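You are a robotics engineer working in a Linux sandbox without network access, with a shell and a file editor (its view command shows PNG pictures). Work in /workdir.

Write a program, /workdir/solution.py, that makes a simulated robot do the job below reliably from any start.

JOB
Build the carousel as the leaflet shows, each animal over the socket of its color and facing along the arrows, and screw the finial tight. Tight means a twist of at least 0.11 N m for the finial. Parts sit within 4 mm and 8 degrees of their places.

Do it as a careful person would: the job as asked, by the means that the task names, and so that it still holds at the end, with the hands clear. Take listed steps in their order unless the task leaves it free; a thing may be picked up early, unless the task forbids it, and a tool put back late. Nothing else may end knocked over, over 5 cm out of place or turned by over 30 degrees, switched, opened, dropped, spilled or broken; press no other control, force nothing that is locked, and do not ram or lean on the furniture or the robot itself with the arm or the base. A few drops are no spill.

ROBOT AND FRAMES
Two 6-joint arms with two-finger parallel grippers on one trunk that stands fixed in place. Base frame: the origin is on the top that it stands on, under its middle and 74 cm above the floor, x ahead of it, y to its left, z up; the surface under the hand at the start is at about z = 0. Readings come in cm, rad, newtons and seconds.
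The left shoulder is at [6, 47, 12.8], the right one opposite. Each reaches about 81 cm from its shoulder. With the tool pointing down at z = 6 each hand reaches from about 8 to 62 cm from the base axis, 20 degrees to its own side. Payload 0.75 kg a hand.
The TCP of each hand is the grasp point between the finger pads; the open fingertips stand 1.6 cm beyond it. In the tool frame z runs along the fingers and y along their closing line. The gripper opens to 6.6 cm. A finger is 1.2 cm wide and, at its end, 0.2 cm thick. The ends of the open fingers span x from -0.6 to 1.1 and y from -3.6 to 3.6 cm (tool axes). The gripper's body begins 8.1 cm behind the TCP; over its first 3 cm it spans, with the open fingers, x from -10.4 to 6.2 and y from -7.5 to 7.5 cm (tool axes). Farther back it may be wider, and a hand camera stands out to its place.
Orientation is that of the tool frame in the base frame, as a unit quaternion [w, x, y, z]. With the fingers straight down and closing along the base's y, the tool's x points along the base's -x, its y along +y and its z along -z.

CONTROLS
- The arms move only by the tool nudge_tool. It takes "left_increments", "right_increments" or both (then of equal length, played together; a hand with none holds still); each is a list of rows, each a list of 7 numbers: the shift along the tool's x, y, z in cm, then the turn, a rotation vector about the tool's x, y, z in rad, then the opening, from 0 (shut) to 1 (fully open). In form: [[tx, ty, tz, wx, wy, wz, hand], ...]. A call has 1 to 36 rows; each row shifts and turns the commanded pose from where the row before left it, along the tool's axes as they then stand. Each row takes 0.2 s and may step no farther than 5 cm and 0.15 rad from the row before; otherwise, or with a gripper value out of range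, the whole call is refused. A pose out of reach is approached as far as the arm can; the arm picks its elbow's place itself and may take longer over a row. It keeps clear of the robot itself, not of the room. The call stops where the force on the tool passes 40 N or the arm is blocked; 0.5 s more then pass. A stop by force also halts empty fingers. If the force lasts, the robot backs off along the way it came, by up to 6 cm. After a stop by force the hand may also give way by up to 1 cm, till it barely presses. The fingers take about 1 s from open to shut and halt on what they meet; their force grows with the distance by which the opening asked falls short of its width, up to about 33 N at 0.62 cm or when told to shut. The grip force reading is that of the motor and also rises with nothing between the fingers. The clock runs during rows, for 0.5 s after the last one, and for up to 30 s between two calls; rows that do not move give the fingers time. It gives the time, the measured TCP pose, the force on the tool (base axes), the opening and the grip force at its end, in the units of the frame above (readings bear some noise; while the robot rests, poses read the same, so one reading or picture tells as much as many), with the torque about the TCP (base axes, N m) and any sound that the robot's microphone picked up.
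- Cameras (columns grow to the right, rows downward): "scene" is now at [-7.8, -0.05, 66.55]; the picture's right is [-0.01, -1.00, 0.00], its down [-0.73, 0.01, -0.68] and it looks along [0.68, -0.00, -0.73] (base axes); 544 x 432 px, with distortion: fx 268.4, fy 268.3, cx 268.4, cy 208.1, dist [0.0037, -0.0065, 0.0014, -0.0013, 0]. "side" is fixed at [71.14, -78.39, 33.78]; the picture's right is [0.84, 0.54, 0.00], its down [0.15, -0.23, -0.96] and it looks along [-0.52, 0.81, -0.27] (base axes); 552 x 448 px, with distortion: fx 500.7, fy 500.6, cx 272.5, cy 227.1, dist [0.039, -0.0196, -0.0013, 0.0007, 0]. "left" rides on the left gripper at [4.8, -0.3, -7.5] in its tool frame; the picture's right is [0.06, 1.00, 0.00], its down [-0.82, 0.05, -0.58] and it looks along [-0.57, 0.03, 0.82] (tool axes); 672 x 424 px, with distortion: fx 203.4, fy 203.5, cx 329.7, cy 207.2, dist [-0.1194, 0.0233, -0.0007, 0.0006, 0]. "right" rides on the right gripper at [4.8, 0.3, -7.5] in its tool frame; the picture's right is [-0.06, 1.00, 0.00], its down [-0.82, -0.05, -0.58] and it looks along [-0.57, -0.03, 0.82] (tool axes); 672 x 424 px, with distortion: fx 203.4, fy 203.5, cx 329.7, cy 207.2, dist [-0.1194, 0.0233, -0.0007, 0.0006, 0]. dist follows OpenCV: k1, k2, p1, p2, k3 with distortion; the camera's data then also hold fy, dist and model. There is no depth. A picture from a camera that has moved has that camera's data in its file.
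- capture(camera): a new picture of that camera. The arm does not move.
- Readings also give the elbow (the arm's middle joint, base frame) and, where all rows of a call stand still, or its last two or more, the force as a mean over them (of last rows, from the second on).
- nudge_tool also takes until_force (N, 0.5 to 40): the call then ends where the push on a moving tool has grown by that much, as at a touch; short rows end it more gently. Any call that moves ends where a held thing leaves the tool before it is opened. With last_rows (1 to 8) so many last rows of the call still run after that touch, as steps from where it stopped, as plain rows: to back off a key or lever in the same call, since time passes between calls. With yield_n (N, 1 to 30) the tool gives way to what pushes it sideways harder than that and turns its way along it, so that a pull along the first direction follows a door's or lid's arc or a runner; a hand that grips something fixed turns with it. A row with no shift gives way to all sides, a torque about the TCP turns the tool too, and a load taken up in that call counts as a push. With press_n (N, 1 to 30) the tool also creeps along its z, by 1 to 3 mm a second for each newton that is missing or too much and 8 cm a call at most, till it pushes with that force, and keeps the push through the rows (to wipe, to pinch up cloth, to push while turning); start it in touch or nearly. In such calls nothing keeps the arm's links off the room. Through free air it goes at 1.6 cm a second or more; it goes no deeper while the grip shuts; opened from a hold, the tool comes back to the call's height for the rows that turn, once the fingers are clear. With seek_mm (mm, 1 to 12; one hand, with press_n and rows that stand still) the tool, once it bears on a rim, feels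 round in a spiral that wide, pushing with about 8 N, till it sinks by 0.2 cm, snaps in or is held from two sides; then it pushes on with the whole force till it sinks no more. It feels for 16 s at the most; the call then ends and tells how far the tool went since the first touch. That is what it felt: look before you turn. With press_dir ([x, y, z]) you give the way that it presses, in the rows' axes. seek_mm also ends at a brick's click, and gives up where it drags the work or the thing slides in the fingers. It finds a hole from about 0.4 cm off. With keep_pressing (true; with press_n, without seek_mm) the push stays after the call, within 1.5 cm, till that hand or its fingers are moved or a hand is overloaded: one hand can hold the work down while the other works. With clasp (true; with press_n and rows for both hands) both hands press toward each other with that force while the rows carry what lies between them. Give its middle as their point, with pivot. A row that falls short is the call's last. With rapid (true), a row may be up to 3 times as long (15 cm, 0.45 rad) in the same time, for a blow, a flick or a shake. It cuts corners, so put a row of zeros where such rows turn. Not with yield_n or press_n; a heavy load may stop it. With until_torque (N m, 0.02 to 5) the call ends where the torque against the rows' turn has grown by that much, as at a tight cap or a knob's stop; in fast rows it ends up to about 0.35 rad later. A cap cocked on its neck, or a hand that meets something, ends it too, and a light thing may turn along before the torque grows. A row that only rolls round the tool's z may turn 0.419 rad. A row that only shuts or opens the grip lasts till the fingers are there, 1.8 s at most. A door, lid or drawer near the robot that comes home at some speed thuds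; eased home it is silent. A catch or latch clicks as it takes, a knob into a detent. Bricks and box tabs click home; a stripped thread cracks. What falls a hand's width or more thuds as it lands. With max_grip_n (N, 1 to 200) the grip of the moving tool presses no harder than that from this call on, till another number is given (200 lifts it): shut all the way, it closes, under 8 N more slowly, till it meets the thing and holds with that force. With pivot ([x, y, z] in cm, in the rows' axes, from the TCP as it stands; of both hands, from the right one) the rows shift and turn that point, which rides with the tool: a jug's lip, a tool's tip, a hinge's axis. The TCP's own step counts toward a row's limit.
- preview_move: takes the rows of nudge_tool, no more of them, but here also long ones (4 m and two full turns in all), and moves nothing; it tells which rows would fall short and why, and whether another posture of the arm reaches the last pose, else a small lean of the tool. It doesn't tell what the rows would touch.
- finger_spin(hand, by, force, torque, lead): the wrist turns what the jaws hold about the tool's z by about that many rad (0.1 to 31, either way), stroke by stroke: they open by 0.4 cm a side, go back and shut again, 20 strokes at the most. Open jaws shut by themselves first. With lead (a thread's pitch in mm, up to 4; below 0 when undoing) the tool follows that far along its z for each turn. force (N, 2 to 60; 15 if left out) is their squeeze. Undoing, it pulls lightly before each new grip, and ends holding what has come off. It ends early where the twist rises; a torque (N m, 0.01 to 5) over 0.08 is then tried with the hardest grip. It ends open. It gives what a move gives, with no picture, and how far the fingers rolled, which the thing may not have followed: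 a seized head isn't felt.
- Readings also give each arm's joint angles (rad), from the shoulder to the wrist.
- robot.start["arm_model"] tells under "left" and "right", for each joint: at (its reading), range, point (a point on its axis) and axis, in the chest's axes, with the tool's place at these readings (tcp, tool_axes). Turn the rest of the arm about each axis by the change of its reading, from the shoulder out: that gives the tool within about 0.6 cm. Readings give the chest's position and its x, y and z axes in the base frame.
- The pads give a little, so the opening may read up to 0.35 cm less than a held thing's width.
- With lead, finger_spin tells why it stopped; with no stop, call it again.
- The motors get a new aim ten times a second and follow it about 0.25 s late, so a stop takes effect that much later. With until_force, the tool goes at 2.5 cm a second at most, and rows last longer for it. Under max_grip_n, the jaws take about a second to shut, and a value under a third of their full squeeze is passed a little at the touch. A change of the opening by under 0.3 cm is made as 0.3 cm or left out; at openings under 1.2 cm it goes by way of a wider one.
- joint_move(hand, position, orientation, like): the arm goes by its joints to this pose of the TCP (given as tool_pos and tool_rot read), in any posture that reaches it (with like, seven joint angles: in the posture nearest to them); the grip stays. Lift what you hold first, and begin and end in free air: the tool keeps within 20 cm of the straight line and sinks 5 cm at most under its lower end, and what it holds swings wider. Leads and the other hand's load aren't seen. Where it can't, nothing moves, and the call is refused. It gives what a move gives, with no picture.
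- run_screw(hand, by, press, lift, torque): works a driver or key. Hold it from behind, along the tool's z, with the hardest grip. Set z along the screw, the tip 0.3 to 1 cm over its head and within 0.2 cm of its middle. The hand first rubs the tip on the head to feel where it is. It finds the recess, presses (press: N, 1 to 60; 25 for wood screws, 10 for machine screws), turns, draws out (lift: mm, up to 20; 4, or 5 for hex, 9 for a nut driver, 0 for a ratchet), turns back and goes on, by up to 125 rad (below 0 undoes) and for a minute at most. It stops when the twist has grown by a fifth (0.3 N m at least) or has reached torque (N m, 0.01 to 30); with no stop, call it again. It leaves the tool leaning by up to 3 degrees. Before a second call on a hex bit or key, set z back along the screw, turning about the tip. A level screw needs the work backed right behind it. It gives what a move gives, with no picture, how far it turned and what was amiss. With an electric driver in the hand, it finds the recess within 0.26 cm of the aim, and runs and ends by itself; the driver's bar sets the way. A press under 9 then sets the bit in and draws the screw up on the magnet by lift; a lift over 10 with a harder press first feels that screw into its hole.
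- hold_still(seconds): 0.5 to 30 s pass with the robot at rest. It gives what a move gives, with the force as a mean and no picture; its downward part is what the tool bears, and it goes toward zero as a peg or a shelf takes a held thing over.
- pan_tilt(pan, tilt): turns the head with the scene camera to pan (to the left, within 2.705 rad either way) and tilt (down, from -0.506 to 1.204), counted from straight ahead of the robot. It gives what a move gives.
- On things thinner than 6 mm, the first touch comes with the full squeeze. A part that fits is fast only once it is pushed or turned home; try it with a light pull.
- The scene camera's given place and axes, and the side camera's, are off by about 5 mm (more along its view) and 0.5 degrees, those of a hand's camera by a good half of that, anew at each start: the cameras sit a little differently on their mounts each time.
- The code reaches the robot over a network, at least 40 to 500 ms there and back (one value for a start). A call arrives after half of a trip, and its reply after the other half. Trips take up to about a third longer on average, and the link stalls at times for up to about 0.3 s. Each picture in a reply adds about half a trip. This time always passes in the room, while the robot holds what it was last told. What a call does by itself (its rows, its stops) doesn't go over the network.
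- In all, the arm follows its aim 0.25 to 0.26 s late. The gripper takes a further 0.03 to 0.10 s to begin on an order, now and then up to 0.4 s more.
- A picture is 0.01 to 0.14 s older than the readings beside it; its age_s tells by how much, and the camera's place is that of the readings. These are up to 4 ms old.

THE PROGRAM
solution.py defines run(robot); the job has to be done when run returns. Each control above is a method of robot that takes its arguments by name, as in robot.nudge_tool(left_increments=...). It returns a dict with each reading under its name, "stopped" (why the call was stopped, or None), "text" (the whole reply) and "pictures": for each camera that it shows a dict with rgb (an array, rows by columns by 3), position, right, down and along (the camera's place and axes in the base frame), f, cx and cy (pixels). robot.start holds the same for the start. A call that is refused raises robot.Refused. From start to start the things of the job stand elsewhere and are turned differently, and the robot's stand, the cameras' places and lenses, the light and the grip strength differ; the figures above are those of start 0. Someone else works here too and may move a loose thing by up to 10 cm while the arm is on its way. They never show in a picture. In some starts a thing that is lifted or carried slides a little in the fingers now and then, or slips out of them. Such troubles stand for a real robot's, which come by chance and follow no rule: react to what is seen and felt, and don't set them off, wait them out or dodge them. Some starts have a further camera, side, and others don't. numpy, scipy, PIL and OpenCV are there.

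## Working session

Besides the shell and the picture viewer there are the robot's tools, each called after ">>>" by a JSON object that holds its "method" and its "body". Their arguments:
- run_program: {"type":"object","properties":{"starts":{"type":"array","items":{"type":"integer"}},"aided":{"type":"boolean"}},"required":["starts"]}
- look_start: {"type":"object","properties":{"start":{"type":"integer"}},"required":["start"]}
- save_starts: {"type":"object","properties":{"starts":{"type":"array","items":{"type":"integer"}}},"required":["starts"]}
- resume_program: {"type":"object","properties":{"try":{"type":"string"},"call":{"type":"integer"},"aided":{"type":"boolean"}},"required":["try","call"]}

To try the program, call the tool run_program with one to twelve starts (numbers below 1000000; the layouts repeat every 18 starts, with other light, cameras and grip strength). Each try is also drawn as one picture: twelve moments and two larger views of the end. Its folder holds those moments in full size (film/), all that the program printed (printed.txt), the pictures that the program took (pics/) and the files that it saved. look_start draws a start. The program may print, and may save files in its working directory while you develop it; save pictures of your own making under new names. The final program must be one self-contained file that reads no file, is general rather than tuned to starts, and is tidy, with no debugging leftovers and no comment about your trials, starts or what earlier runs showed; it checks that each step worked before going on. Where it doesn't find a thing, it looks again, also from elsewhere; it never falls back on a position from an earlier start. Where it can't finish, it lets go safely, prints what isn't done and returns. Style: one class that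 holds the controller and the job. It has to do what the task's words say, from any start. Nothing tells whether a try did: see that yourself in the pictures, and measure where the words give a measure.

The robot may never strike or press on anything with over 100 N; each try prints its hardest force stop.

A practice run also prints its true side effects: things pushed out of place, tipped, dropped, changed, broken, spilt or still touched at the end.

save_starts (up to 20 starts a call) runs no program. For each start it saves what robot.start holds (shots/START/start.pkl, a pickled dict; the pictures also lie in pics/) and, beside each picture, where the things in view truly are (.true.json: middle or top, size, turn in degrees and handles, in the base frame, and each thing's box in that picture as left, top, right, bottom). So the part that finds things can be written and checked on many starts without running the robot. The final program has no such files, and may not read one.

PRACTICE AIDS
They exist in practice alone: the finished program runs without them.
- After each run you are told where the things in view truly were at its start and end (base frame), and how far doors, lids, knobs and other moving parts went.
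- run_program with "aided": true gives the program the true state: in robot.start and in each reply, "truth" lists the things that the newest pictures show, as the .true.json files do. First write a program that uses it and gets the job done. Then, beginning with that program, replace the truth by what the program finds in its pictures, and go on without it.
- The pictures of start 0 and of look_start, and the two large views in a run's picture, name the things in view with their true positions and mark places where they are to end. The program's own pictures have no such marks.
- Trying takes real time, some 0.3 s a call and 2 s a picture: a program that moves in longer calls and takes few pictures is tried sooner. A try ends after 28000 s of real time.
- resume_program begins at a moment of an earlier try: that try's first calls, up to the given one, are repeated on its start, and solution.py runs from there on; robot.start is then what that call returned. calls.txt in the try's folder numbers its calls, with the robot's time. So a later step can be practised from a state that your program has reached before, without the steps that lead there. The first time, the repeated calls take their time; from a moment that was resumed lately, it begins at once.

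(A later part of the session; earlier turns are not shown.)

>>> {"method": "run_program", "body": {"starts": [113,117,126,1297,20000,129,5000,333335,133,8108,139,700001]}}

```text
start 113: the program ran to its end; ended at 1074 s after 640 calls; force stops 0; side effects: none; picture: runs/039_start113/film.png
truly, at the start (base frame, cm): brass washer middle [26.0, 17.0, 2.2], turned -90.0 degrees; carousel platform middle [43.5, 26.5, 2.7], turned -70.0 degrees; column drum middle [50.4, 3.4, 3.0], turned -112.0 degrees; column drum middle [51.1, 9.3, 3.0], turned -76.0 degrees; striped canopy middle [43.5, -17.5, 3.3], turned -90.0 degrees; crown ring middle [54.3, -34.6, 1.2], turned 71.0 degrees; carousel pole middle [29.0, 41.0, 5.8], turned -90.0 degrees; short bead middle [19.2, -25.9, 0.6], turned -157.0 degrees; wooden duck middle [30.9, -40.0, 0.8], turned -31.0 degrees; carousel pole middle [35.0, 41.0, 5.8], turned -90.0 degrees; long bead middle [23.8, -10.5, 2.6], turned -63.0 degrees; wooden whale middle [16.3, -7.2, 1.6], turned -32.0 degrees; carousel pole middle [41.0, 41.0, 5.8], turned -90.0 degrees; short bead middle [39.2, -36.1, 1.8], turned -85.0 degrees; wooden rabbit middle [19.7, 41.1, 2.0], turned -14.0 degrees; carousel pole middle [47.0, 41.0, 5.8], turned -90.0 degrees
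truly, at the end (base frame, cm): brass washer middle [34.6, 4.5, 3.6], turned 173.0 degrees; carousel platform middle [34.6, 4.5, 5.3], turned -94.0 degrees; column drum middle [34.6, 4.5, 8.6], turned -58.0 degrees; column drum middle [34.6, 4.5, 12.2], turned -2.0 degrees; striped canopy middle [43.5, -17.5, 3.3], turned -90.0 degrees; crown ring middle [54.3, -34.6, 1.2], turned 74.0 degrees; carousel pole middle [34.1, -1.3, 9.2], turned -3.0 degrees; short bead middle [28.8, 4.9, 6.6], turned 22.0 degrees; wooden duck middle [9.0, 15.5, 1.9], turned -147.0 degrees; carousel pole middle [40.4, 3.9, 9.2], turned -91.0 degrees; long bead middle [34.1, -1.3, 7.4], turned 22.0 degrees; wooden whale middle [16.3, -7.2, 1.6], turned -32.0 degrees; carousel pole middle [35.0, 10.3, 9.2], turned -126.0 degrees; short bead middle [40.4, 4.0, 6.6], turned 69.0 degrees; wooden rabbit middle [40.4, 3.9, 9.2], turned 86.0 degrees; carousel pole middle [28.8, 4.9, 9.2], turned -152.0 degrees
Setback: the platform is no longer where it was
Setback: the long bead does not go in
Setback: no place to set the duck down
Setback: no place to set the duck down
Setback: no place to set the duck down
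Setback: no place to set the duck down
Setback: no place to set the duck down
Setback: no place to set the duck down
Setback: no place to set the duck down
Setback: no place to set the duck down
Setback: no place to set the duck down
Setback: no place to set the duck down
Setback: no place to set the duck down
Setback: no place to set the duck down
Setback: no place to set the duck down
Setback: no place to set the duck down
Setback: no place to set the duck down
Setback: no place to set the duck down
Setback: no place to set the duck down
Setback: no place to set the duck down
Setback: no place to set the duck down
Setback: no place to set the duck down
Not done: the duck at the yellow socket
Not done: the snail at the green socket
Not done: the whale at the blue socket
Not done: the canopy
Not done: the crown ring
Not done: the finial
Not done: screwing the finial tight

start 117: the program ran to its end; ended at 1779 s after 1022 calls; force stops 0; side effects: none; picture: runs/039_start117/film.png
truly, at the start (base frame, cm): brass washer middle [21.0, 12.0, 2.2], turned -90.0 degrees; carousel platform middle [38.5, 21.5, 2.7], turned -70.0 degrees; column drum middle [46.9, -7.2, 3.0], turned 162.0 degrees; column drum middle [44.1, 5.4, 3.0], turned -90.0 degrees; striped canopy middle [38.5, -22.5, 3.3], turned -90.0 degrees; crown ring middle [46.4, -40.3, 1.8], turned 48.0 degrees; carousel pole middle [24.0, 36.0, 5.8], turned -90.0 degrees; short bead middle [15.1, -9.9, 0.6], turned -91.0 degrees; wooden duck middle [28.6, -38.3, 3.1], turned -117.0 degrees; carousel pole middle [30.0, 36.0, 5.8], turned -90.0 degrees; long bead middle [17.7, -5.7, 2.6], turned -118.0 degrees; wooden whale middle [15.2, 1.8, 1.6], turned -52.0 degrees;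 carousel pole middle [36.0, 36.0, 5.8], turned -90.0 degrees; short bead middle [40.9, -33.9, 1.8], turned 91.0 degrees; wooden rabbit middle [21.7, 32.0, 3.2], turned 16.0 degrees; carousel pole middle [42.0, 36.0, 5.8], turned -90.0 degrees
truly, at the end (base frame, cm): brass washer middle [29.4, -0.3, 3.6], turned -12.0 degrees; carousel platform middle [29.4, -0.3, 5.3], turned 164.0 degrees; column drum middle [29.4, -0.3, 8.6], turned 140.0 degrees; column drum middle [29.4, -0.3, 12.2], turned -52.0 degrees; striped canopy middle [29.4, -0.3, 16.1], turned 11.0 degrees; crown ring middle [29.4, -0.4, 18.8], turned 48.0 degrees; carousel pole middle [23.9, 1.3, 9.2], turned -16.0 degrees; short bead middle [31.1, 5.3, 6.6], turned -21.0 degrees; wooden duck middle [31.1, 5.4, 9.1], turned 167.0 degrees; carousel pole middle [27.8, -5.9, 9.2], turned -3.0 degrees; long bead middle [35.0, -1.9, 7.4], turned -44.0 degrees; wooden whale middle [23.8, 1.3, 10.4], turned -106.0 degrees; carousel pole middle [35.1, -1.9, 9.2], turned -106.0 degrees; short bead middle [27.8, -5.9, 6.6], turned -142.0 degrees; wooden rabbit middle [27.8, -5.8, 9.2], turned -18.0 degrees; carousel pole middle [31.1, 5.3, 9.2], turned -58.0 degrees
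Setback: the crown ring does not go in
Setback: the finial is no longer where it was
The carousel is built, and the finial is tight.

start 126: the program ran to its end; ended at 1721 s after 1025 calls; force stops 0; side effects: none; picture: runs/039_start126/film.png
truly, at the start (base frame, cm): brass washer middle [26.0, 17.0, 2.2], turned -90.0 degrees; carousel platform middle [43.5, 26.5, 2.7], turned -70.0 degrees; column drum middle [51.8, 1.9, 3.0], turned 95.0 degrees; column drum middle [49.9, -2.6, 3.0], turned 5.0 degrees; striped canopy middle [40.7, -16.7, 3.3], turned 7.0 degrees; crown ring middle [54.5, -30.6, 1.2], turned 152.0 degrees; carousel pole middle [29.0, 41.0, 5.8], turned -90.0 degrees; short bead middle [24.3, -23.7, 1.8], turned -170.0 degrees; wooden duck middle [32.6, -35.2, 3.1], turned -50.0 degrees; carousel pole middle [35.0, 41.0, 5.8], turned -90.0 degrees; long bead middle [21.1, -7.0, 1.4], turned 125.0 degrees; wooden whale middle [29.5, 30.0, 2.8], turned 101.0 degrees; carousel pole middle [41.0, 41.0, 5.8], turned -90.0 degrees; short bead middle [46.8, -36.1, 1.8], turned -2.0 degrees; wooden rabbit middle [24.6, 39.3, 3.2], turned 97.0 degrees; carousel pole middle [47.0, 41.0, 5.8], turned -90.0 degrees
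truly, at the end (base frame, cm): brass washer middle [34.6, 4.6, 3.6], turned 172.0 degrees; carousel platform middle [34.6, 4.6, 5.3], turned 179.0 degrees; column drum middle [34.6, 4.6, 8.6], turned 80.0 degrees; column drum middle [34.6, 4.7, 12.2], turned 2.0 degrees; striped canopy middle [34.5, 4.6, 16.1], turned -45.0 degrees; crown ring middle [34.5, 4.6, 18.8], turned -163.0 degrees; carousel pole middle [28.8, 4.7, 9.2], turned 83.0 degrees; short bead middle [34.7, 10.4, 6.6], turned -123.0 degrees; wooden duck middle [34.7, 10.4, 9.1], turned 180.0 degrees; carousel pole middle [34.5, -1.2, 9.2], turned -151.0 degrees; long bead middle [28.8, 4.7, 7.4], turned 98.0 degrees; wooden whale middle [28.8, 4.6, 10.4], turned -91.0 degrees; carousel pole middle [40.4, 4.6, 9.2], turned 135.0 degrees; short bead middle [34.5, -1.2, 6.6], turned 50.0 degrees; wooden rabbit middle [34.4, -1.3, 9.2], turned 0.0 degrees; carousel pole middle [34.7, 10.4, 9.2], turned -135.0 degrees
Setback: the short bead is no longer where it was
The carousel is built, and the finial is tight.

start 1297: the program ran to its end; ended at 1456 s after 940 calls; force stops 19, the hardest at 65 N; side effects: none; picture: runs/039_start1297/film.png
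truly, at the start (base frame, cm): brass washer middle [26.0, 17.0, 2.2], turned -90.0 degrees; carousel platform middle [43.5, 26.5, 2.7], turned -70.0 degrees; column drum middle [49.2, 0.0, 3.0], turned -90.0 degrees; column drum middle [51.3, 10.9, 3.0], turned -161.0 degrees; striped canopy middle [41.8, -16.7, 3.3], turned -167.0 degrees; crown ring middle [54.4, -34.2, 1.2], turned 106.0 degrees; carousel pole middle [29.0, 41.0, 5.8], turned -90.0 degrees; short bead middle [22.8, -34.1, 1.8], turned -52.0 degrees; wooden duck middle [18.6, -4.1, 0.8], turned 65.0 degrees; carousel pole middle [35.0, 41.0, 5.8], turned -90.0 degrees; long bead middle [26.7, -25.5, 2.6], turned 18.0 degrees; wooden whale middle [20.4, 16.2, 1.9], turned -49.0 degrees; carousel pole middle [41.0, 41.0, 5.8], turned -90.0 degrees; short bead middle [46.9, -40.6, 0.6], turned 45.0 degrees; wooden rabbit middle [24.9, 31.6, 3.2], turned 143.0 degrees; carousel pole middle [47.0, 41.0, 5.8], turned -90.0 degrees
truly, at the end (base frame, cm): brass washer middle [15.3, 11.3, 3.0], turned 120.0 degrees; carousel platform middle [15.2, 11.3, 4.7], turned -47.0 degrees; column drum middle [15.0, 11.4, 8.0], turned 79.0 degrees; column drum middle [14.7, 11.4, 11.6], turned 16.0 degrees; striped canopy middle [14.4, 11.4, 15.5], turned -83.0 degrees; crown ring middle [14.2, 11.4, 18.2], turned -13.0 degrees; carousel pole middle [18.7, 7.0, 8.9], turned 29.0 degrees; short bead middle [10.8, 7.4, 5.7], turned -56.0 degrees; wooden duck middle [10.6, 7.4, 8.1], turned -48.0 degrees; carousel pole middle [19.0, 15.2, 9.0], turned 124.0 degrees; long bead middle [18.9, 7.0, 7.1], turned 64.0 degrees; wooden whale middle [18.6, 7.0, 10.1], turned 44.0 degrees; carousel pole middle [10.8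, 15.5, 8.3], turned 24.0 degrees; short bead middle [19.2, 15.2, 6.4], turned 48.0 degrees; wooden rabbit middle [19.0, 15.2, 8.9], turned 133.0 degrees; carousel pole middle [10.5, 7.4, 8.3], turned -5.0 degrees
n row 4 (left hand): the force on the tool passed its limit at 46 N (the readings are from after the stop); the commanded pose is now the measured one
Setback: the left arm stopped: stopped in row 4 (left hand): the force on the tool passed its limit at 46 N (the readings are from after the stop); the commanded pose is now the measured one
Setback: the left arm stopped: stopped in row 4 (left hand): the force on the tool passed its limit at 47 N (the readings are from after the stop); the commanded pose is now the measured one
Setback: the left arm stopped: stopped in row 4 (left hand): the force on the tool passed its limit at 46 N (the readings are from after the stop); the commanded pose is now the measured one
Setback: the left arm stopped: stopped in row 4 (left hand): the force on the tool passed its limit at 58 N (the readings are from after the stop); the commanded pose is now the measured one
Setback: the left arm stopped: stopped in row 4 (left hand): the force on the tool passed its limit at 46 N (the readings are from after the stop); the commanded pose is now the measured one
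Setback: the left arm stopped: stopped in row 4 (left hand): the force on the tool passed its limit at 52 N (the readings are from after the stop); the commanded pose is now the measured one
Setback: the left arm stopped: stopped in row 4 (left hand): the force on the tool passed its limit at 54 N (the readings are from after the stop); the commanded pose is now the measured one
Setback: the left arm stopped: stopped in row 4 (left hand): the force on the tool passed its limit at 57 N (the readings are from after the stop); the commanded pose is now the measured one
Setback: the left arm stopped: stopped in row 4 (left hand): the force on the tool passed its limit at 47 N (the readings are from after the stop); the commanded pose is now the measured one
Setback: the left arm stopped: stopped in row 5 (left hand): the force on the tool passed its limit at 60 N (the readings are from after the stop); the commanded pose is now the measured one
Setback: the left arm stopped: stopped in row 4 (left hand): the force on the tool passed its limit at 47 N (the readings are from after the stop); the commanded pose is now the measured one
Setback: the left arm stopped: stopped in row 5 (left hand): the force on the tool passed its limit at 55 N (the readings are from after the stop); the commanded pose is now the measured one
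Not done: the finial
Not done: screwing the finial tight

start 20000: the program ran to its end; ended at 1841 s after 1037 calls; force stops 0; side effects: none; picture: runs/039_start20000/film.png
truly, at the start (base frame, cm): brass washer middle [26.0, 17.0, 2.2], turned -90.0 degrees; carousel platform middle [43.5, 26.5, 2.7], turned -70.0 degrees; column drum middle [46.3, 11.8, 3.0], turned -66.0 degrees; column drum middle [51.0, 5.9, 3.0], turned -54.0 degrees; striped canopy middle [43.5, -17.5, 3.3], turned -90.0 degrees; crown ring middle [47.2, -39.2, 0.6], turned -114.0 degrees; carousel pole middle [29.0, 41.0, 5.8], turned -90.0 degrees; short bead middle [26.3, -18.8, 1.8], turned 93.0 degrees; wooden duck middle [18.3, -21.3, 0.8], turned 93.0 degrees; carousel pole middle [35.0, 41.0, 5.8], turned -90.0 degrees; long bead middle [29.3, -36.1, 2.6], turned -19.0 degrees; wooden whale middle [30.1, 18.7, 2.8], turned 93.0 degrees; carousel pole middle [41.0, 41.0, 5.8], turned -90.0 degrees; short bead middle [54.6, -38.8, 0.6], turned -92.0 degrees; wooden rabbit middle [17.1, 29.8, 2.0], turned -64.0 degrees; carousel pole middle [47.0, 41.0, 5.8], turned -90.0 degrees
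truly, at the end (base frame, cm): brass washer middle [34.5, 4.6, 3.6], turned 166.0 degrees; carousel platform middle [34.5, 4.6, 5.3], turned -92.0 degrees; column drum middle [34.5, 4.6, 8.6], turned -12.0 degrees; column drum middle [34.5, 4.6, 12.2], turned -57.0 degrees; striped canopy middle [34.5, 4.6, 16.1], turned -150.0 degrees; crown ring middle [34.5, 4.7, 18.8], turned -121.0 degrees; carousel pole middle [34.2, -1.1, 9.2], turned 176.0 degrees; short bead middle [28.7, 4.8, 6.6], turned -11.0 degrees; wooden duck middle [28.7, 4.8, 9.1], turned -91.0 degrees; carousel pole middle [40.2, 4.4, 9.2], turned -83.0 degrees; long bead middle [34.2, -1.1, 7.4], turned 65.0 degrees; wooden whale middle [34.2, -1.0, 10.4], turned -2.0 degrees; carousel pole middle [34.7, 10.4, 9.2], turned -112.0 degrees; short bead middle [40.2, 4.4, 6.6], turned -82.0 degrees; wooden rabbit middle [40.2, 4.3, 9.2], turned 88.0 degrees; carousel pole middle [28.7, 4.8, 9.2], turned -155.0 degrees
Setback: the duck does not go in
Setback: the snail does not go in
Setback: the crown ring does not go in
The carousel is built, and the finial is tight.

start 129: the program ran to its end; ended at 2009 s after 1127 calls; force stops 0; side effects: none; picture: runs/039_start129/film.png
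truly, at the start (base frame, cm): brass washer middle [26.0, 17.0, 2.2], turned -90.0 degrees; carousel platform middle [42.1, 25.1, 2.7], turned 93.0 degrees; column drum middle [52.3, -4.6, 3.0], turned 87.0 degrees; column drum middle [48.5, 3.5, 3.0], turned -96.0 degrees; striped canopy middle [43.5, -17.5, 3.3], turned -90.0 degrees; crown ring middle [46.9, -32.5, 1.8], turned -18.0 degrees; carousel pole middle [29.0, 41.0, 5.8], turned -90.0 degrees; short bead middle [16.9, -30.9, 0.6], turned 179.0 degrees; wooden duck middle [31.0, -30.1, 3.1], turned 169.0 degrees; carousel pole middle [35.0, 41.0, 5.8], turned -90.0 degrees; long bead middle [22.8, -27.3, 2.6], turned -139.0 degrees; wooden whale middle [20.8, -1.9, 1.6], turned 71.0 degrees; carousel pole middle [41.0, 41.0, 5.8], turned -90.0 degrees; short bead middle [41.9, -34.0, 1.8], turned -19.0 degrees; wooden rabbit middle [19.2, 41.1, 2.0], turned -133.0 degrees; carousel pole middle [47.0, 41.0, 5.8], turned -90.0 degrees
truly, at the end (base frame, cm): brass washer middle [34.5, 4.6, 3.6], turned -12.0 degrees; carousel platform middle [34.5, 4.6, 5.3], turned -9.0 degrees; column drum middle [34.5, 4.6, 8.6], turned -9.0 degrees; column drum middle [34.5, 4.6, 12.2], turned -65.0 degrees; striped canopy middle [34.4, 4.6, 16.1], turned -111.0 degrees; crown ring middle [34.4, 4.6, 18.8], turned 92.0 degrees; carousel pole middle [40.2, 3.6, 9.2], turned 103.0 degrees; short bead middle [33.5, -1.1, 6.6], turned 12.0 degrees; wooden duck middle [33.6, -1.1, 9.1], turned -9.0 degrees; carousel pole middle [35.3, 10.4, 9.2], turned -3.0 degrees; long bead middle [28.7, 5.5, 7.4], turned -33.0 degrees; wooden whale middle [40.2, 3.5, 10.4], turned 80.0 degrees; carousel pole middle [28.7,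 5.5, 9.2], turned -33.0 degrees; short bead middle [35.3, 10.3, 6.6], turned -91.0 degrees; wooden rabbit middle [35.3, 10.3, 9.2], turned 170.0 degrees; carousel pole middle [33.5, -1.1, 9.2], turned -144.0 degrees
Setback: the washer does not go in
Setback: the teal drum is no longer where it was
Setback: the teal drum does not go in
The carousel is built, and the finial is tight.

start 5000: the program ran to its end; ended at 1842 s after 1188 calls; force stops 0; side effects: none; picture: runs/039_start5000/film.png
truly, at the start (base frame, cm): brass washer middle [26.0, 17.0, 2.2], turned -90.0 degrees; carousel platform middle [43.5, 26.5, 2.7], turned -70.0 degrees; column drum middle [51.7, 10.4, 3.0], turned 164.0 degrees; column drum middle [49.3, 5.2, 3.0], turned 105.0 degrees; striped canopy middle [43.5, -17.5, 3.3], turned -90.0 degrees; crown ring middle [46.1, -38.3, 1.3], turned 94.0 degrees; carousel pole middle [29.0, 41.0, 5.8], turned -90.0 degrees; short bead middle [17.2, -21.2, 0.6], turned 140.0 degrees; wooden duck middle [25.2, -25.9, 3.1], turned -80.0 degrees; carousel pole middle [35.0, 41.0, 5.8], turned -90.0 degrees; long bead middle [16.5, -7.5, 1.4], turned -74.0 degrees; wooden whale middle [23.5, 21.8, 2.8], turned 175.0 degrees; carousel pole middle [41.0, 41.0, 5.8], turned -90.0 degrees; short bead middle [58.2, -29.3, 0.6], turned 62.0 degrees; wooden rabbit middle [19.7, 41.7, 0.8], turned -115.0 degrees; carousel pole middle [47.0, 41.0, 5.8], turned -90.0 degrees
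truly, at the end (base frame, cm): brass washer middle [34.5, 4.6, 3.6], turned -55.0 degrees; carousel platform middle [34.4, 4.6, 5.3], turned -177.0 degrees; column drum middle [34.4, 4.6, 8.6], turned 176.0 degrees; column drum middle [34.4, 4.6, 12.2], turned 111.0 degrees; striped canopy middle [34.4, 4.7, 16.1], turned -139.0 degrees; crown ring middle [34.4, 4.7, 18.8], turned -94.0 degrees; carousel pole middle [28.7, 4.3, 9.2], turned -12.0 degrees; short bead middle [34.1, 10.4, 6.6], turned -168.0 degrees; wooden duck middle [34.1, 10.4, 9.1], turned -177.0 degrees; carousel pole middle [34.7, -1.1, 9.2], turned -136.0 degrees; long bead middle [28.7, 4.2, 7.4], turned -53.0 degrees; wooden whale middle [28.8, 4.3, 10.4], turned -87.0 degrees; carousel pole middle [40.2, 5.1, 9.2], turned 150.0 degrees; short bead middle [34.7, -1.1, 6.6], turned 176.0 degrees; wooden rabbit middle [34.7, -1.2, 9.2], turned 3.0 degrees; carousel pole middle [34.1, 10.4, 9.2], turned -118.0 degrees
Setback: the left arm stopped: stopped in row 4 (left hand): the held thing left the tool; the commanded pose is now the measured one
Setback: the washer does not go in
Setback: the short bead does not go in
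Setback: the short bead does not go in
Setback: the rabbit does not show in its place
Setback: the snail does not show in its place
The carousel is built, and the finial is tight.

start 333335: the program ran to its end; ended at 2336 s after 1438 calls; force stops 0; side effects: none; picture: runs/039_start333335/film.png
truly, at the start (base frame, cm): brass washer middle [21.0, 12.0, 2.2], turned -90.0 degrees; carousel platform middle [38.5, 21.5, 2.7], turned -70.0 degrees; column drum middle [44.5, -9.1, 3.0], turned -27.0 degrees; column drum middle [46.9, 6.6, 3.0], turned 167.0 degrees; striped canopy middle [38.5, -22.5, 3.3], turned -90.0 degrees; crown ring middle [47.5, -38.6, 1.8], turned 35.0 degrees; carousel pole middle [24.0, 36.0, 5.8], turned -90.0 degrees; short bead middle [11.2, -16.2, 0.6], turned -178.0 degrees; wooden duck middle [25.6, -27.1, 3.1], turned 8.0 degrees; carousel pole middle [30.0, 36.0, 5.8], turned -90.0 degrees; long bead middle [23.5, -33.1, 2.6], turned -134.0 degrees; wooden whale middle [15.7, -0.2, 1.6], turned -100.0 degrees; carousel pole middle [36.0, 36.0, 5.8], turned -90.0 degrees; short bead middle [34.1, -34.7, 1.8], turned 26.0 degrees; wooden rabbit middle [11.2, 9.6, 2.0], turned 112.0 degrees; carousel pole middle [42.0, 36.0, 5.8], turned -90.0 degrees
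truly, at the end (base frame, cm): brass washer middle [29.5, -0.6, 3.6], turned -25.0 degrees; carousel platform middle [29.6, -0.6, 5.3], turned 171.0 degrees; column drum middle [29.6, -0.6, 8.6], turned -28.0 degrees; column drum middle [29.6, -0.6, 12.2], turned 144.0 degrees; striped canopy middle [29.6, -0.6, 16.1], turned 17.0 degrees; crown ring middle [29.6, -0.6, 18.8], turned 104.0 degrees; carousel pole middle [23.9, 0.3, 9.2], turned -3.0 degrees; short bead middle [30.6, 5.1, 6.6], turned -103.0 degrees; wooden duck middle [30.6, 5.1, 9.1], turned 172.0 degrees; carousel pole middle [28.6, -6.3, 9.2], turned 6.0 degrees; long bead middle [23.9, 0.3, 7.4], turned 42.0 degrees; wooden whale middle [23.8, 0.3, 10.4], turned -99.0 degrees; carousel pole middle [35.3, -1.5, 9.2], turned -102.0 degrees; short bead middle [28.7, -6.3, 6.6], turned -84.0 degrees; wooden rabbit middle [28.6, -6.3, 9.2], turned -9.0 degrees; carousel pole middle [30.6, 5.1, 9.2], turned -40.0 degrees
Setback: the short bead does not go in
Setback: the long bead does not go in
Setback: the long bead does not go in
Setback: the snail does not go in
Setback: the snail does not go in
Setback: the canopy does not go in
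Setback: the crown ring does not go in
Setback: the crown ring does not go in
Setback: the crown ring does not go in
Setback: the crown ring does not go in
Setback: the crown ring does not go in
Setback: the finial does not go in
The carousel is built, and the finial is tight.

start 133: the program ran to its end; ended at 1616 s after 1054 calls; force stops 0; side effects: none; picture: runs/039_start133/film.png
truly, at the start (base frame, cm): brass washer middle [26.0, 17.0, 2.2], turned -90.0 degrees; carousel platform middle [43.5, 26.5, 2.7], turned -70.0 degrees; column drum middle [52.1, -0.7, 3.0], turned -90.0 degrees; column drum middle [49.2, 9.0, 3.0], turned -90.0 degrees; striped canopy middle [41.5, -17.7, 3.3], turned -176.0 degrees; crown ring middle [41.0, -38.2, 1.3], turned -166.0 degrees; carousel pole middle [29.0, 41.0, 5.8], turned -90.0 degrees; short bead middle [27.6, -21.2, 1.8], turned 79.0 degrees; wooden duck middle [20.3, -20.8, 1.9], turned 51.0 degrees; carousel pole middle [35.0, 41.0, 5.8], turned -90.0 degrees; long bead middle [22.8, -13.4, 2.6], turned -114.0 degrees; wooden whale middle [16.7, 22.9, 1.6], turned 104.0 degrees; carousel pole middle [41.0, 41.0, 5.8], turned -90.0 degrees; short bead middle [36.9, -31.2, 1.8], turned 148.0 degrees; wooden rabbit middle [18.8, 36.8, 0.8], turned -99.0 degrees; carousel pole middle [47.0, 41.0, 5.8], turned -90.0 degrees
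truly, at the end (base frame, cm): brass washer middle [34.3, 4.5, 3.6], turned 165.0 degrees; carousel platform middle [34.3, 4.5, 5.3], turned 168.0 degrees; column drum middle [34.3, 4.5, 8.6], turned -110.0 degrees; column drum middle [34.3, 4.5, 12.2], turned -113.0 degrees; striped canopy middle [34.3, 4.5, 16.1], turned -127.0 degrees; crown ring middle [34.3, 4.5, 18.8], turned -32.0 degrees; carousel pole middle [28.6, 5.6, 9.2], turned -117.0 degrees; short bead middle [33.2, -1.3, 6.6], turned -35.0 degrees; wooden duck middle [35.5, 10.0, 9.1], turned 168.0 degrees; carousel pole middle [33.2, -1.2, 9.2], turned -168.0 degrees; long bead middle [28.7, 5.6, 7.4], turned -78.0 degrees; wooden whale middle [28.7, 5.5, 10.4], turned -101.0 degrees; carousel pole middle [39.9, 3.4, 9.2], turned 125.0 degrees; short bead middle [35.5, 10.0, 6.6], turned 30.0 degrees; wooden rabbit middle [33.2, -1.3, 9.2], turned -12.0 degrees; carousel pole middle [35.5, 10.1, 9.2], turned -126.0 degrees
Setback: the short bead is no longer where it was
Setback: the rabbit does not go in
The carousel is built, and the finial is tight.

start 8108: the program ran to its end; ended at 2117 s after 1265 calls; force stops 0; side effects: none; picture: runs/039_start8108/film.png
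truly, at the start (base frame, cm): brass washer middle [26.0, 17.0, 2.2], turned -90.0 degrees; carousel platform middle [43.5, 26.5, 2.7], turned -70.0 degrees; column drum middle [47.5, -1.1, 3.0], turned -5.0 degrees; column drum middle [50.7, 10.7, 3.0], turned -44.0 degrees; striped canopy middle [43.5, -17.5, 3.3], turned -90.0 degrees; crown ring middle [54.8, -37.2, 1.3], turned 81.0 degrees; carousel pole middle [29.0, 41.0, 5.8], turned -90.0 degrees; short bead middle [10.0, -32.4, 0.6], turned 122.0 degrees; wooden duck middle [19.1, -5.9, 1.9], turned 144.0 degrees; carousel pole middle [35.0, 41.0, 5.8], turned -90.0 degrees; long bead middle [26.5, -37.4, 2.6], turned 41.0 degrees; wooden whale middle [19.8, 32.8, 1.6], turned 6.0 degrees; carousel pole middle [41.0, 41.0, 5.8], turned -90.0 degrees; short bead middle [35.6, -36.4, 1.8], turned 141.0 degrees; wooden rabbit middle [27.8, 29.4, 3.2], turned -101.0 degrees; carousel pole middle [47.0, 41.0, 5.8], turned -90.0 degrees
truly, at the end (base frame, cm): brass washer middle [35.1, 5.1, 4.0], turned 170.0 degrees; carousel platform middle [35.0, 5.1, 5.7], turned 175.0 degrees; column drum middle [34.9, 5.0, 9.0], turned 9.0 degrees; column drum middle [34.8, 4.8, 12.6], turned -47.0 degrees; striped canopy middle [43.5, -17.5, 3.3], turned -90.0 degrees; crown ring middle [54.8, -37.2, 1.3], turned 81.0 degrees; carousel pole middle [29.0, 5.3, 9.4], turned -118.0 degrees; short bead middle [15.7, 14.8, 0.6], turned 157.0 degrees; wooden duck middle [19.1, -5.9, 1.9], turned 144.0 degrees; carousel pole middle [34.4, -0.9, 9.4], turned -163.0 degrees; long bead middle [26.5, -37.4, 2.6], turned 41.0 degrees; wooden whale middle [19.8, 32.8, 1.6], turned 6.0 degrees; carousel pole middle [40.5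, 4.2, 9.8], turned 135.0 degrees; short bead middle [39.6, -8.6, 2.1], turned 120.0 degrees; wooden rabbit middle [27.8, 29.4, 3.2], turned -101.0 degrees; carousel pole middle [43.4, 17.9, 1.6], turned -28.0 degrees
Setback: the short bead does not go in
Setback: the short bead does not go in
Setback: the short bead does not go in
Setback: the right arm stopped: stopped in row 2 (right hand): the held thing left the tool; the commanded pose is now the measured one
Setback: the short bead is not in view
Setback: the short bead is not in view
Setback: the short bead is not in view
Setback: the short bead is not in view
Setback: the short bead is not in view
Setback: the short bead is not in view
Setback: the short bead does not go in
Setback: the short bead does not go in
Not done: the short bead at the pink socket
Not done: the long bead at the green socket
Not done: the long bead at the blue socket
Not done: the rabbit at the pink socket
Not done: the duck at the yellow socket
Not done: the snail at the green socket
Not done: the whale at the blue socket
Not done: the canopy
Not done: the crown ring
Not done: the finial
Not done: screwing the finial tight

start 139: the program ran to its end; ended at 1733 s after 1087 calls; force stops 0; side effects: none; picture: runs/039_start139/film.png
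truly, at the start (base frame, cm): brass washer middle [21.0, 12.0, 2.2], turned -90.0 degrees; carousel platform middle [38.5, 21.5, 2.7], turned -70.0 degrees; column drum middle [44.3, -8.8, 3.0], turned -67.0 degrees; column drum middle [45.8, 7.5, 3.0], turned 31.0 degrees; striped canopy middle [36.4, -21.3, 3.3], turned -88.0 degrees; crown ring middle [46.9, -39.7, 1.8], turned -59.0 degrees; carousel pole middle [24.0, 36.0, 5.8], turned -90.0 degrees; short bead middle [18.5, -16.2, 1.8], turned 165.0 degrees; wooden duck middle [28.7, -41.8, 3.1], turned -88.0 degrees; carousel pole middle [30.0, 36.0, 5.8], turned -90.0 degrees; long bead middle [23.9, -40.3, 2.6], turned -27.0 degrees; wooden whale middle [12.7, 4.2, 0.8], turned -104.0 degrees; carousel pole middle [36.0, 36.0, 5.8], turned -90.0 degrees; short bead middle [30.4, -34.7, 1.8], turned 2.0 degrees; wooden rabbit middle [22.3, 20.4, 3.2], turned -65.0 degrees; carousel pole middle [42.0, 36.0, 5.8], turned -90.0 degrees
truly, at the end (base frame, cm): brass washer middle [29.4, -0.5, 3.6], turned -77.0 degrees; carousel platform middle [29.4, -0.5, 5.3], turned -5.0 degrees; column drum middle [29.4, -0.5, 8.6], turned 1.0 degrees; column drum middle [29.4, -0.5, 12.2], turned 19.0 degrees; striped canopy middle [29.4, -0.5, 16.1], turned 6.0 degrees; crown ring middle [29.4, -0.5, 18.8], turned 11.0 degrees; carousel pole middle [35.2, -0.9, 9.2], turned -65.0 degrees; short bead middle [28.9, -6.1, 6.6], turned -158.0 degrees; wooden duck middle [29.0, -6.2, 9.1], turned -8.0 degrees; carousel pole middle [30.0, 5.3, 9.2], turned -10.0 degrees; long bead middle [23.7, 0.1, 7.4], turned 158.0 degrees; wooden whale middle [35.3, -0.9, 10.4], turned 83.0 degrees; carousel pole middle [23.7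, 0.1, 9.2], turned -36.0 degrees; short bead middle [30.0, 5.3, 6.6], turned 58.0 degrees; wooden rabbit middle [30.0, 5.3, 9.2], turned 174.0 degrees; carousel pole middle [28.9, -6.2, 9.2], turned -19.0 degrees
Setback: the platform is no longer where it was
Setback: the pole does not go in
Setback: the short bead does not go in
Setback: the crown ring does not go in
The carousel is built, and the finial is tight.

start 700001: the program ran to its end; ended at 1865 s after 1180 calls; force stops 0; side effects: none; picture: runs/039_start700001/film.png
truly, at the start (base frame, cm): brass washer middle [26.0, 17.0, 2.2], turned -90.0 degrees; carousel platform middle [43.5, 26.5, 2.7], turned -70.0 degrees; column drum middle [51.0, -3.0, 3.0], turned 44.0 degrees; column drum middle [46.0, 6.0, 3.0], turned 9.0 degrees; striped canopy middle [43.5, -17.5, 3.3], turned -90.0 degrees; crown ring middle [51.7, -34.5, 1.8], turned 127.0 degrees; carousel pole middle [29.0, 41.0, 5.8], turned -90.0 degrees; short bead middle [22.6, -29.0, 1.8], turned -9.0 degrees; wooden duck middle [20.4, -38.2, 1.9], turned 139.0 degrees; carousel pole middle [35.0, 41.0, 5.8], turned -90.0 degrees; long bead middle [16.6, -30.7, 1.4], turned -174.0 degrees; wooden whale middle [35.1, 44.5, 2.8], turned -14.0 degrees; carousel pole middle [41.0, 41.0, 5.8], turned -90.0 degrees; short bead middle [35.3, -31.4, 1.8], turned -110.0 degrees; wooden rabbit middle [24.6, 30.9, 3.2], turned 133.0 degrees; carousel pole middle [47.0, 41.0, 5.8], turned -90.0 degrees
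truly, at the end (base frame, cm): brass washer middle [34.6, 4.7, 3.6], turned 156.0 degrees; carousel platform middle [34.6, 4.7, 5.3], turned 168.0 degrees; column drum middle [34.6, 4.7, 8.6], turned 92.0 degrees; column drum middle [34.6, 4.7, 12.2], turned 70.0 degrees; striped canopy middle [34.6, 4.7, 16.1], turned -153.0 degrees; crown ring middle [34.6, 4.7, 18.8], turned 98.0 degrees; carousel pole middle [28.9, 5.9, 9.2], turned 168.0 degrees; short bead middle [35.8, 10.3, 6.6], turned 27.0 degrees; wooden duck middle [35.8, 10.3, 9.1], turned 169.0 degrees; carousel pole middle [33.5, -1.0, 9.2], turned -32.0 degrees; long bead middle [40.3, 3.5, 7.4], turned -24.0 degrees; wooden whale middle [28.9, 5.9, 10.4], turned -101.0 degrees; carousel pole middle [40.3, 3.6, 9.2], turned -106.0 degrees; short bead middle [33.5, -1.0, 6.6], turned 157.0 degrees; wooden rabbit middle [33.4, -0.9, 9.2], turned -12.0 degrees; carousel pole middle [35.8, 10.4, 9.2], turned 111.0 degrees
Setback: the washer does not go in
Setback: the short bead does not go in
Setback: the short bead does not go in
Setback: the long bead does not go in
Setback: the rabbit does not show in its place
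The carousel is built, and the finial is tight.
```

```bash
cd /workdir; cut -c1-170 runs/039_start1297/printed.txt | uniq -c | head -30; grep -n "limit\|left the tool" runs/039_start1297/calls.txt | cut -c1-200 | head -5; grep -n "left the tool" runs/039_start8108/calls.txt | cut -c1-200; head -3 runs/039_start1297/calls.txt | cut -c1-300; cat t96.py; ls runs/039_start1297 runs/039_start1297/film
```

```text
      2 Setback: the short bead does not go in
      1 Setback: the long bead does not go in
      1 Setback: the crown ring does not go in
      1 Setback: the left arm stopped: short of its goal
      1 Setback: the left arm stopped: stopped in row 34 (left hand): the force on the tool passed its limit at 65 N (the readings are from after the stop); the commanded pose is
      1 Setback: the left arm stopped: stopped in row 4 (left hand): the force on the tool passed its limit at 52 N (the readings are from after the stop); the commanded pose is 
      2 Setback: the left arm stopped: stopped in row 4 (left hand): the force on the tool passed its limit at 40 N (the readings are from after the stop); the commanded pose is 
      1 Setback: the left arm stopped: stopped in row 4 (left hand): the force on the tool passed its limit at 54 N (the readings are from after the stop); the commanded pose is 
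      1 Setback: the left arm stopped: stopped in row 4 (left hand): the force on the tool passed its limit at 53 N (the readings are from after the stop); the commanded pose is 
      2 Setback: the left arm stopped: stopped in row 4 (left hand): the force on the tool passed its limit at 46 N (the readings are from after the stop); the commanded pose is 
      1 Setback: the left arm stopped: stopped in row 4 (left hand): the force on the tool passed its limit at 47 N (the readings are from after the stop); the commanded pose is 
      1 Setback: the left arm stopped: stopped in row 4 (left hand): the force on the tool passed its limit at 46 N (the readings are from after the stop); the commanded pose is 
      1 Setback: the left arm stopped: stopped in row 4 (left hand): the force on the tool passed its limit at 58 N (the readings are from after the stop); the commanded pose is 
      1 Setback: the left arm stopped: stopped in row 4 (left hand): the force on the tool passed its limit at 46 N (the readings are from after the stop); the commanded pose is 
      1 Setback: the left arm stopped: stopped in row 4 (left hand): the force on the tool passed its limit at 52 N (the readings are from after the stop); the commanded pose is 
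      1 Setback: the left arm stopped: stopped in row 4 (left hand): the force on the tool passed its limit at 54 N (the readings are from after the stop); the commanded pose is 
      1 Setback: the left arm stopped: stopped in row 4 (left hand): the force on the tool passed its limit at 57 N (the readings are from after the stop); the commanded pose is 
      1 Setback: the left arm stopped: stopped in row 4 (left hand): the force on the tool passed its limit at 47 N (the readings are from after the stop); the commanded pose is 
      1 Setback: the left arm stopped: stopped in row 5 (left hand): the force on the tool passed its limit at 60 N (the readings are from after the stop); the commanded pose is 
      1 Setback: the left arm stopped: stopped in row 4 (left hand): the force on the tool passed its limit at 47 N (the readings are from after the stop); the commanded pose is 
      1 Setback: the left arm stopped: stopped in row 5 (left hand): the force on the tool passed its limit at 55 N (the readings are from after the stop); the commanded pose is 
      1 Not done: the finial
      1 Not done: screwing the finial tight
1 0.8 s joint_move
2 4.8 s nudge_tool
3 5.7 s joint_move
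# montage of a run's own pictures: t96.py RUN first last [step] [cams]
import sys,glob,os,cv2,numpy as np
run,a,b=sys.argv[1],int(sys.argv[2]),int(sys.argv[3]); step=int(sys.argv[4]) if len(sys.argv)>4 else 1; cams=sys.argv[5].split(',') if len(sys.argv)>5 else ['left','right','scene']
n=lambda f:int(os.path.basename(f).split('_')[0])
P=[f for f in sorted(glob.glob('runs/%s/pics/*.png'%run),key=n) if a<=n(f)<=b and any(c in os.path.basename(f) for c in cams)][::step][:30]
W=int(os.environ.get('W',320)); c=int(os.environ.get('C',5)); T=[]
for f in P:
    im=cv2.imread(f)
    if 'scene' not in f and not os.environ.get('FULL'): im=im[20:340,130:540]
    t=cv2.resize(im,(W,int(W*.78))); cv2.putText(t,os.path.basename(f)[:-4],(4,16),0,.55,(0,255,0),2); T.append(t)
cv2.imwrite(os.environ.get('O','v/a.png'),np.vstack([np.hstack((T+[T[0]*0]*c)[i:i+c]) for i in range(0,len(T),c)])); print(len(P))
runs/039_start1297:
calls.txt
film
film.png
pics
printed.txt
solution.py

runs/039_start1297/film:
00_0s.png
01_46s.png
02_102s.png
03_208s.png
04_324s.png
05_451s.png
06_617s.png
07_731s.png
08_866s.png
09_1038s.png
10_1249s.png
11_1456s.png
```

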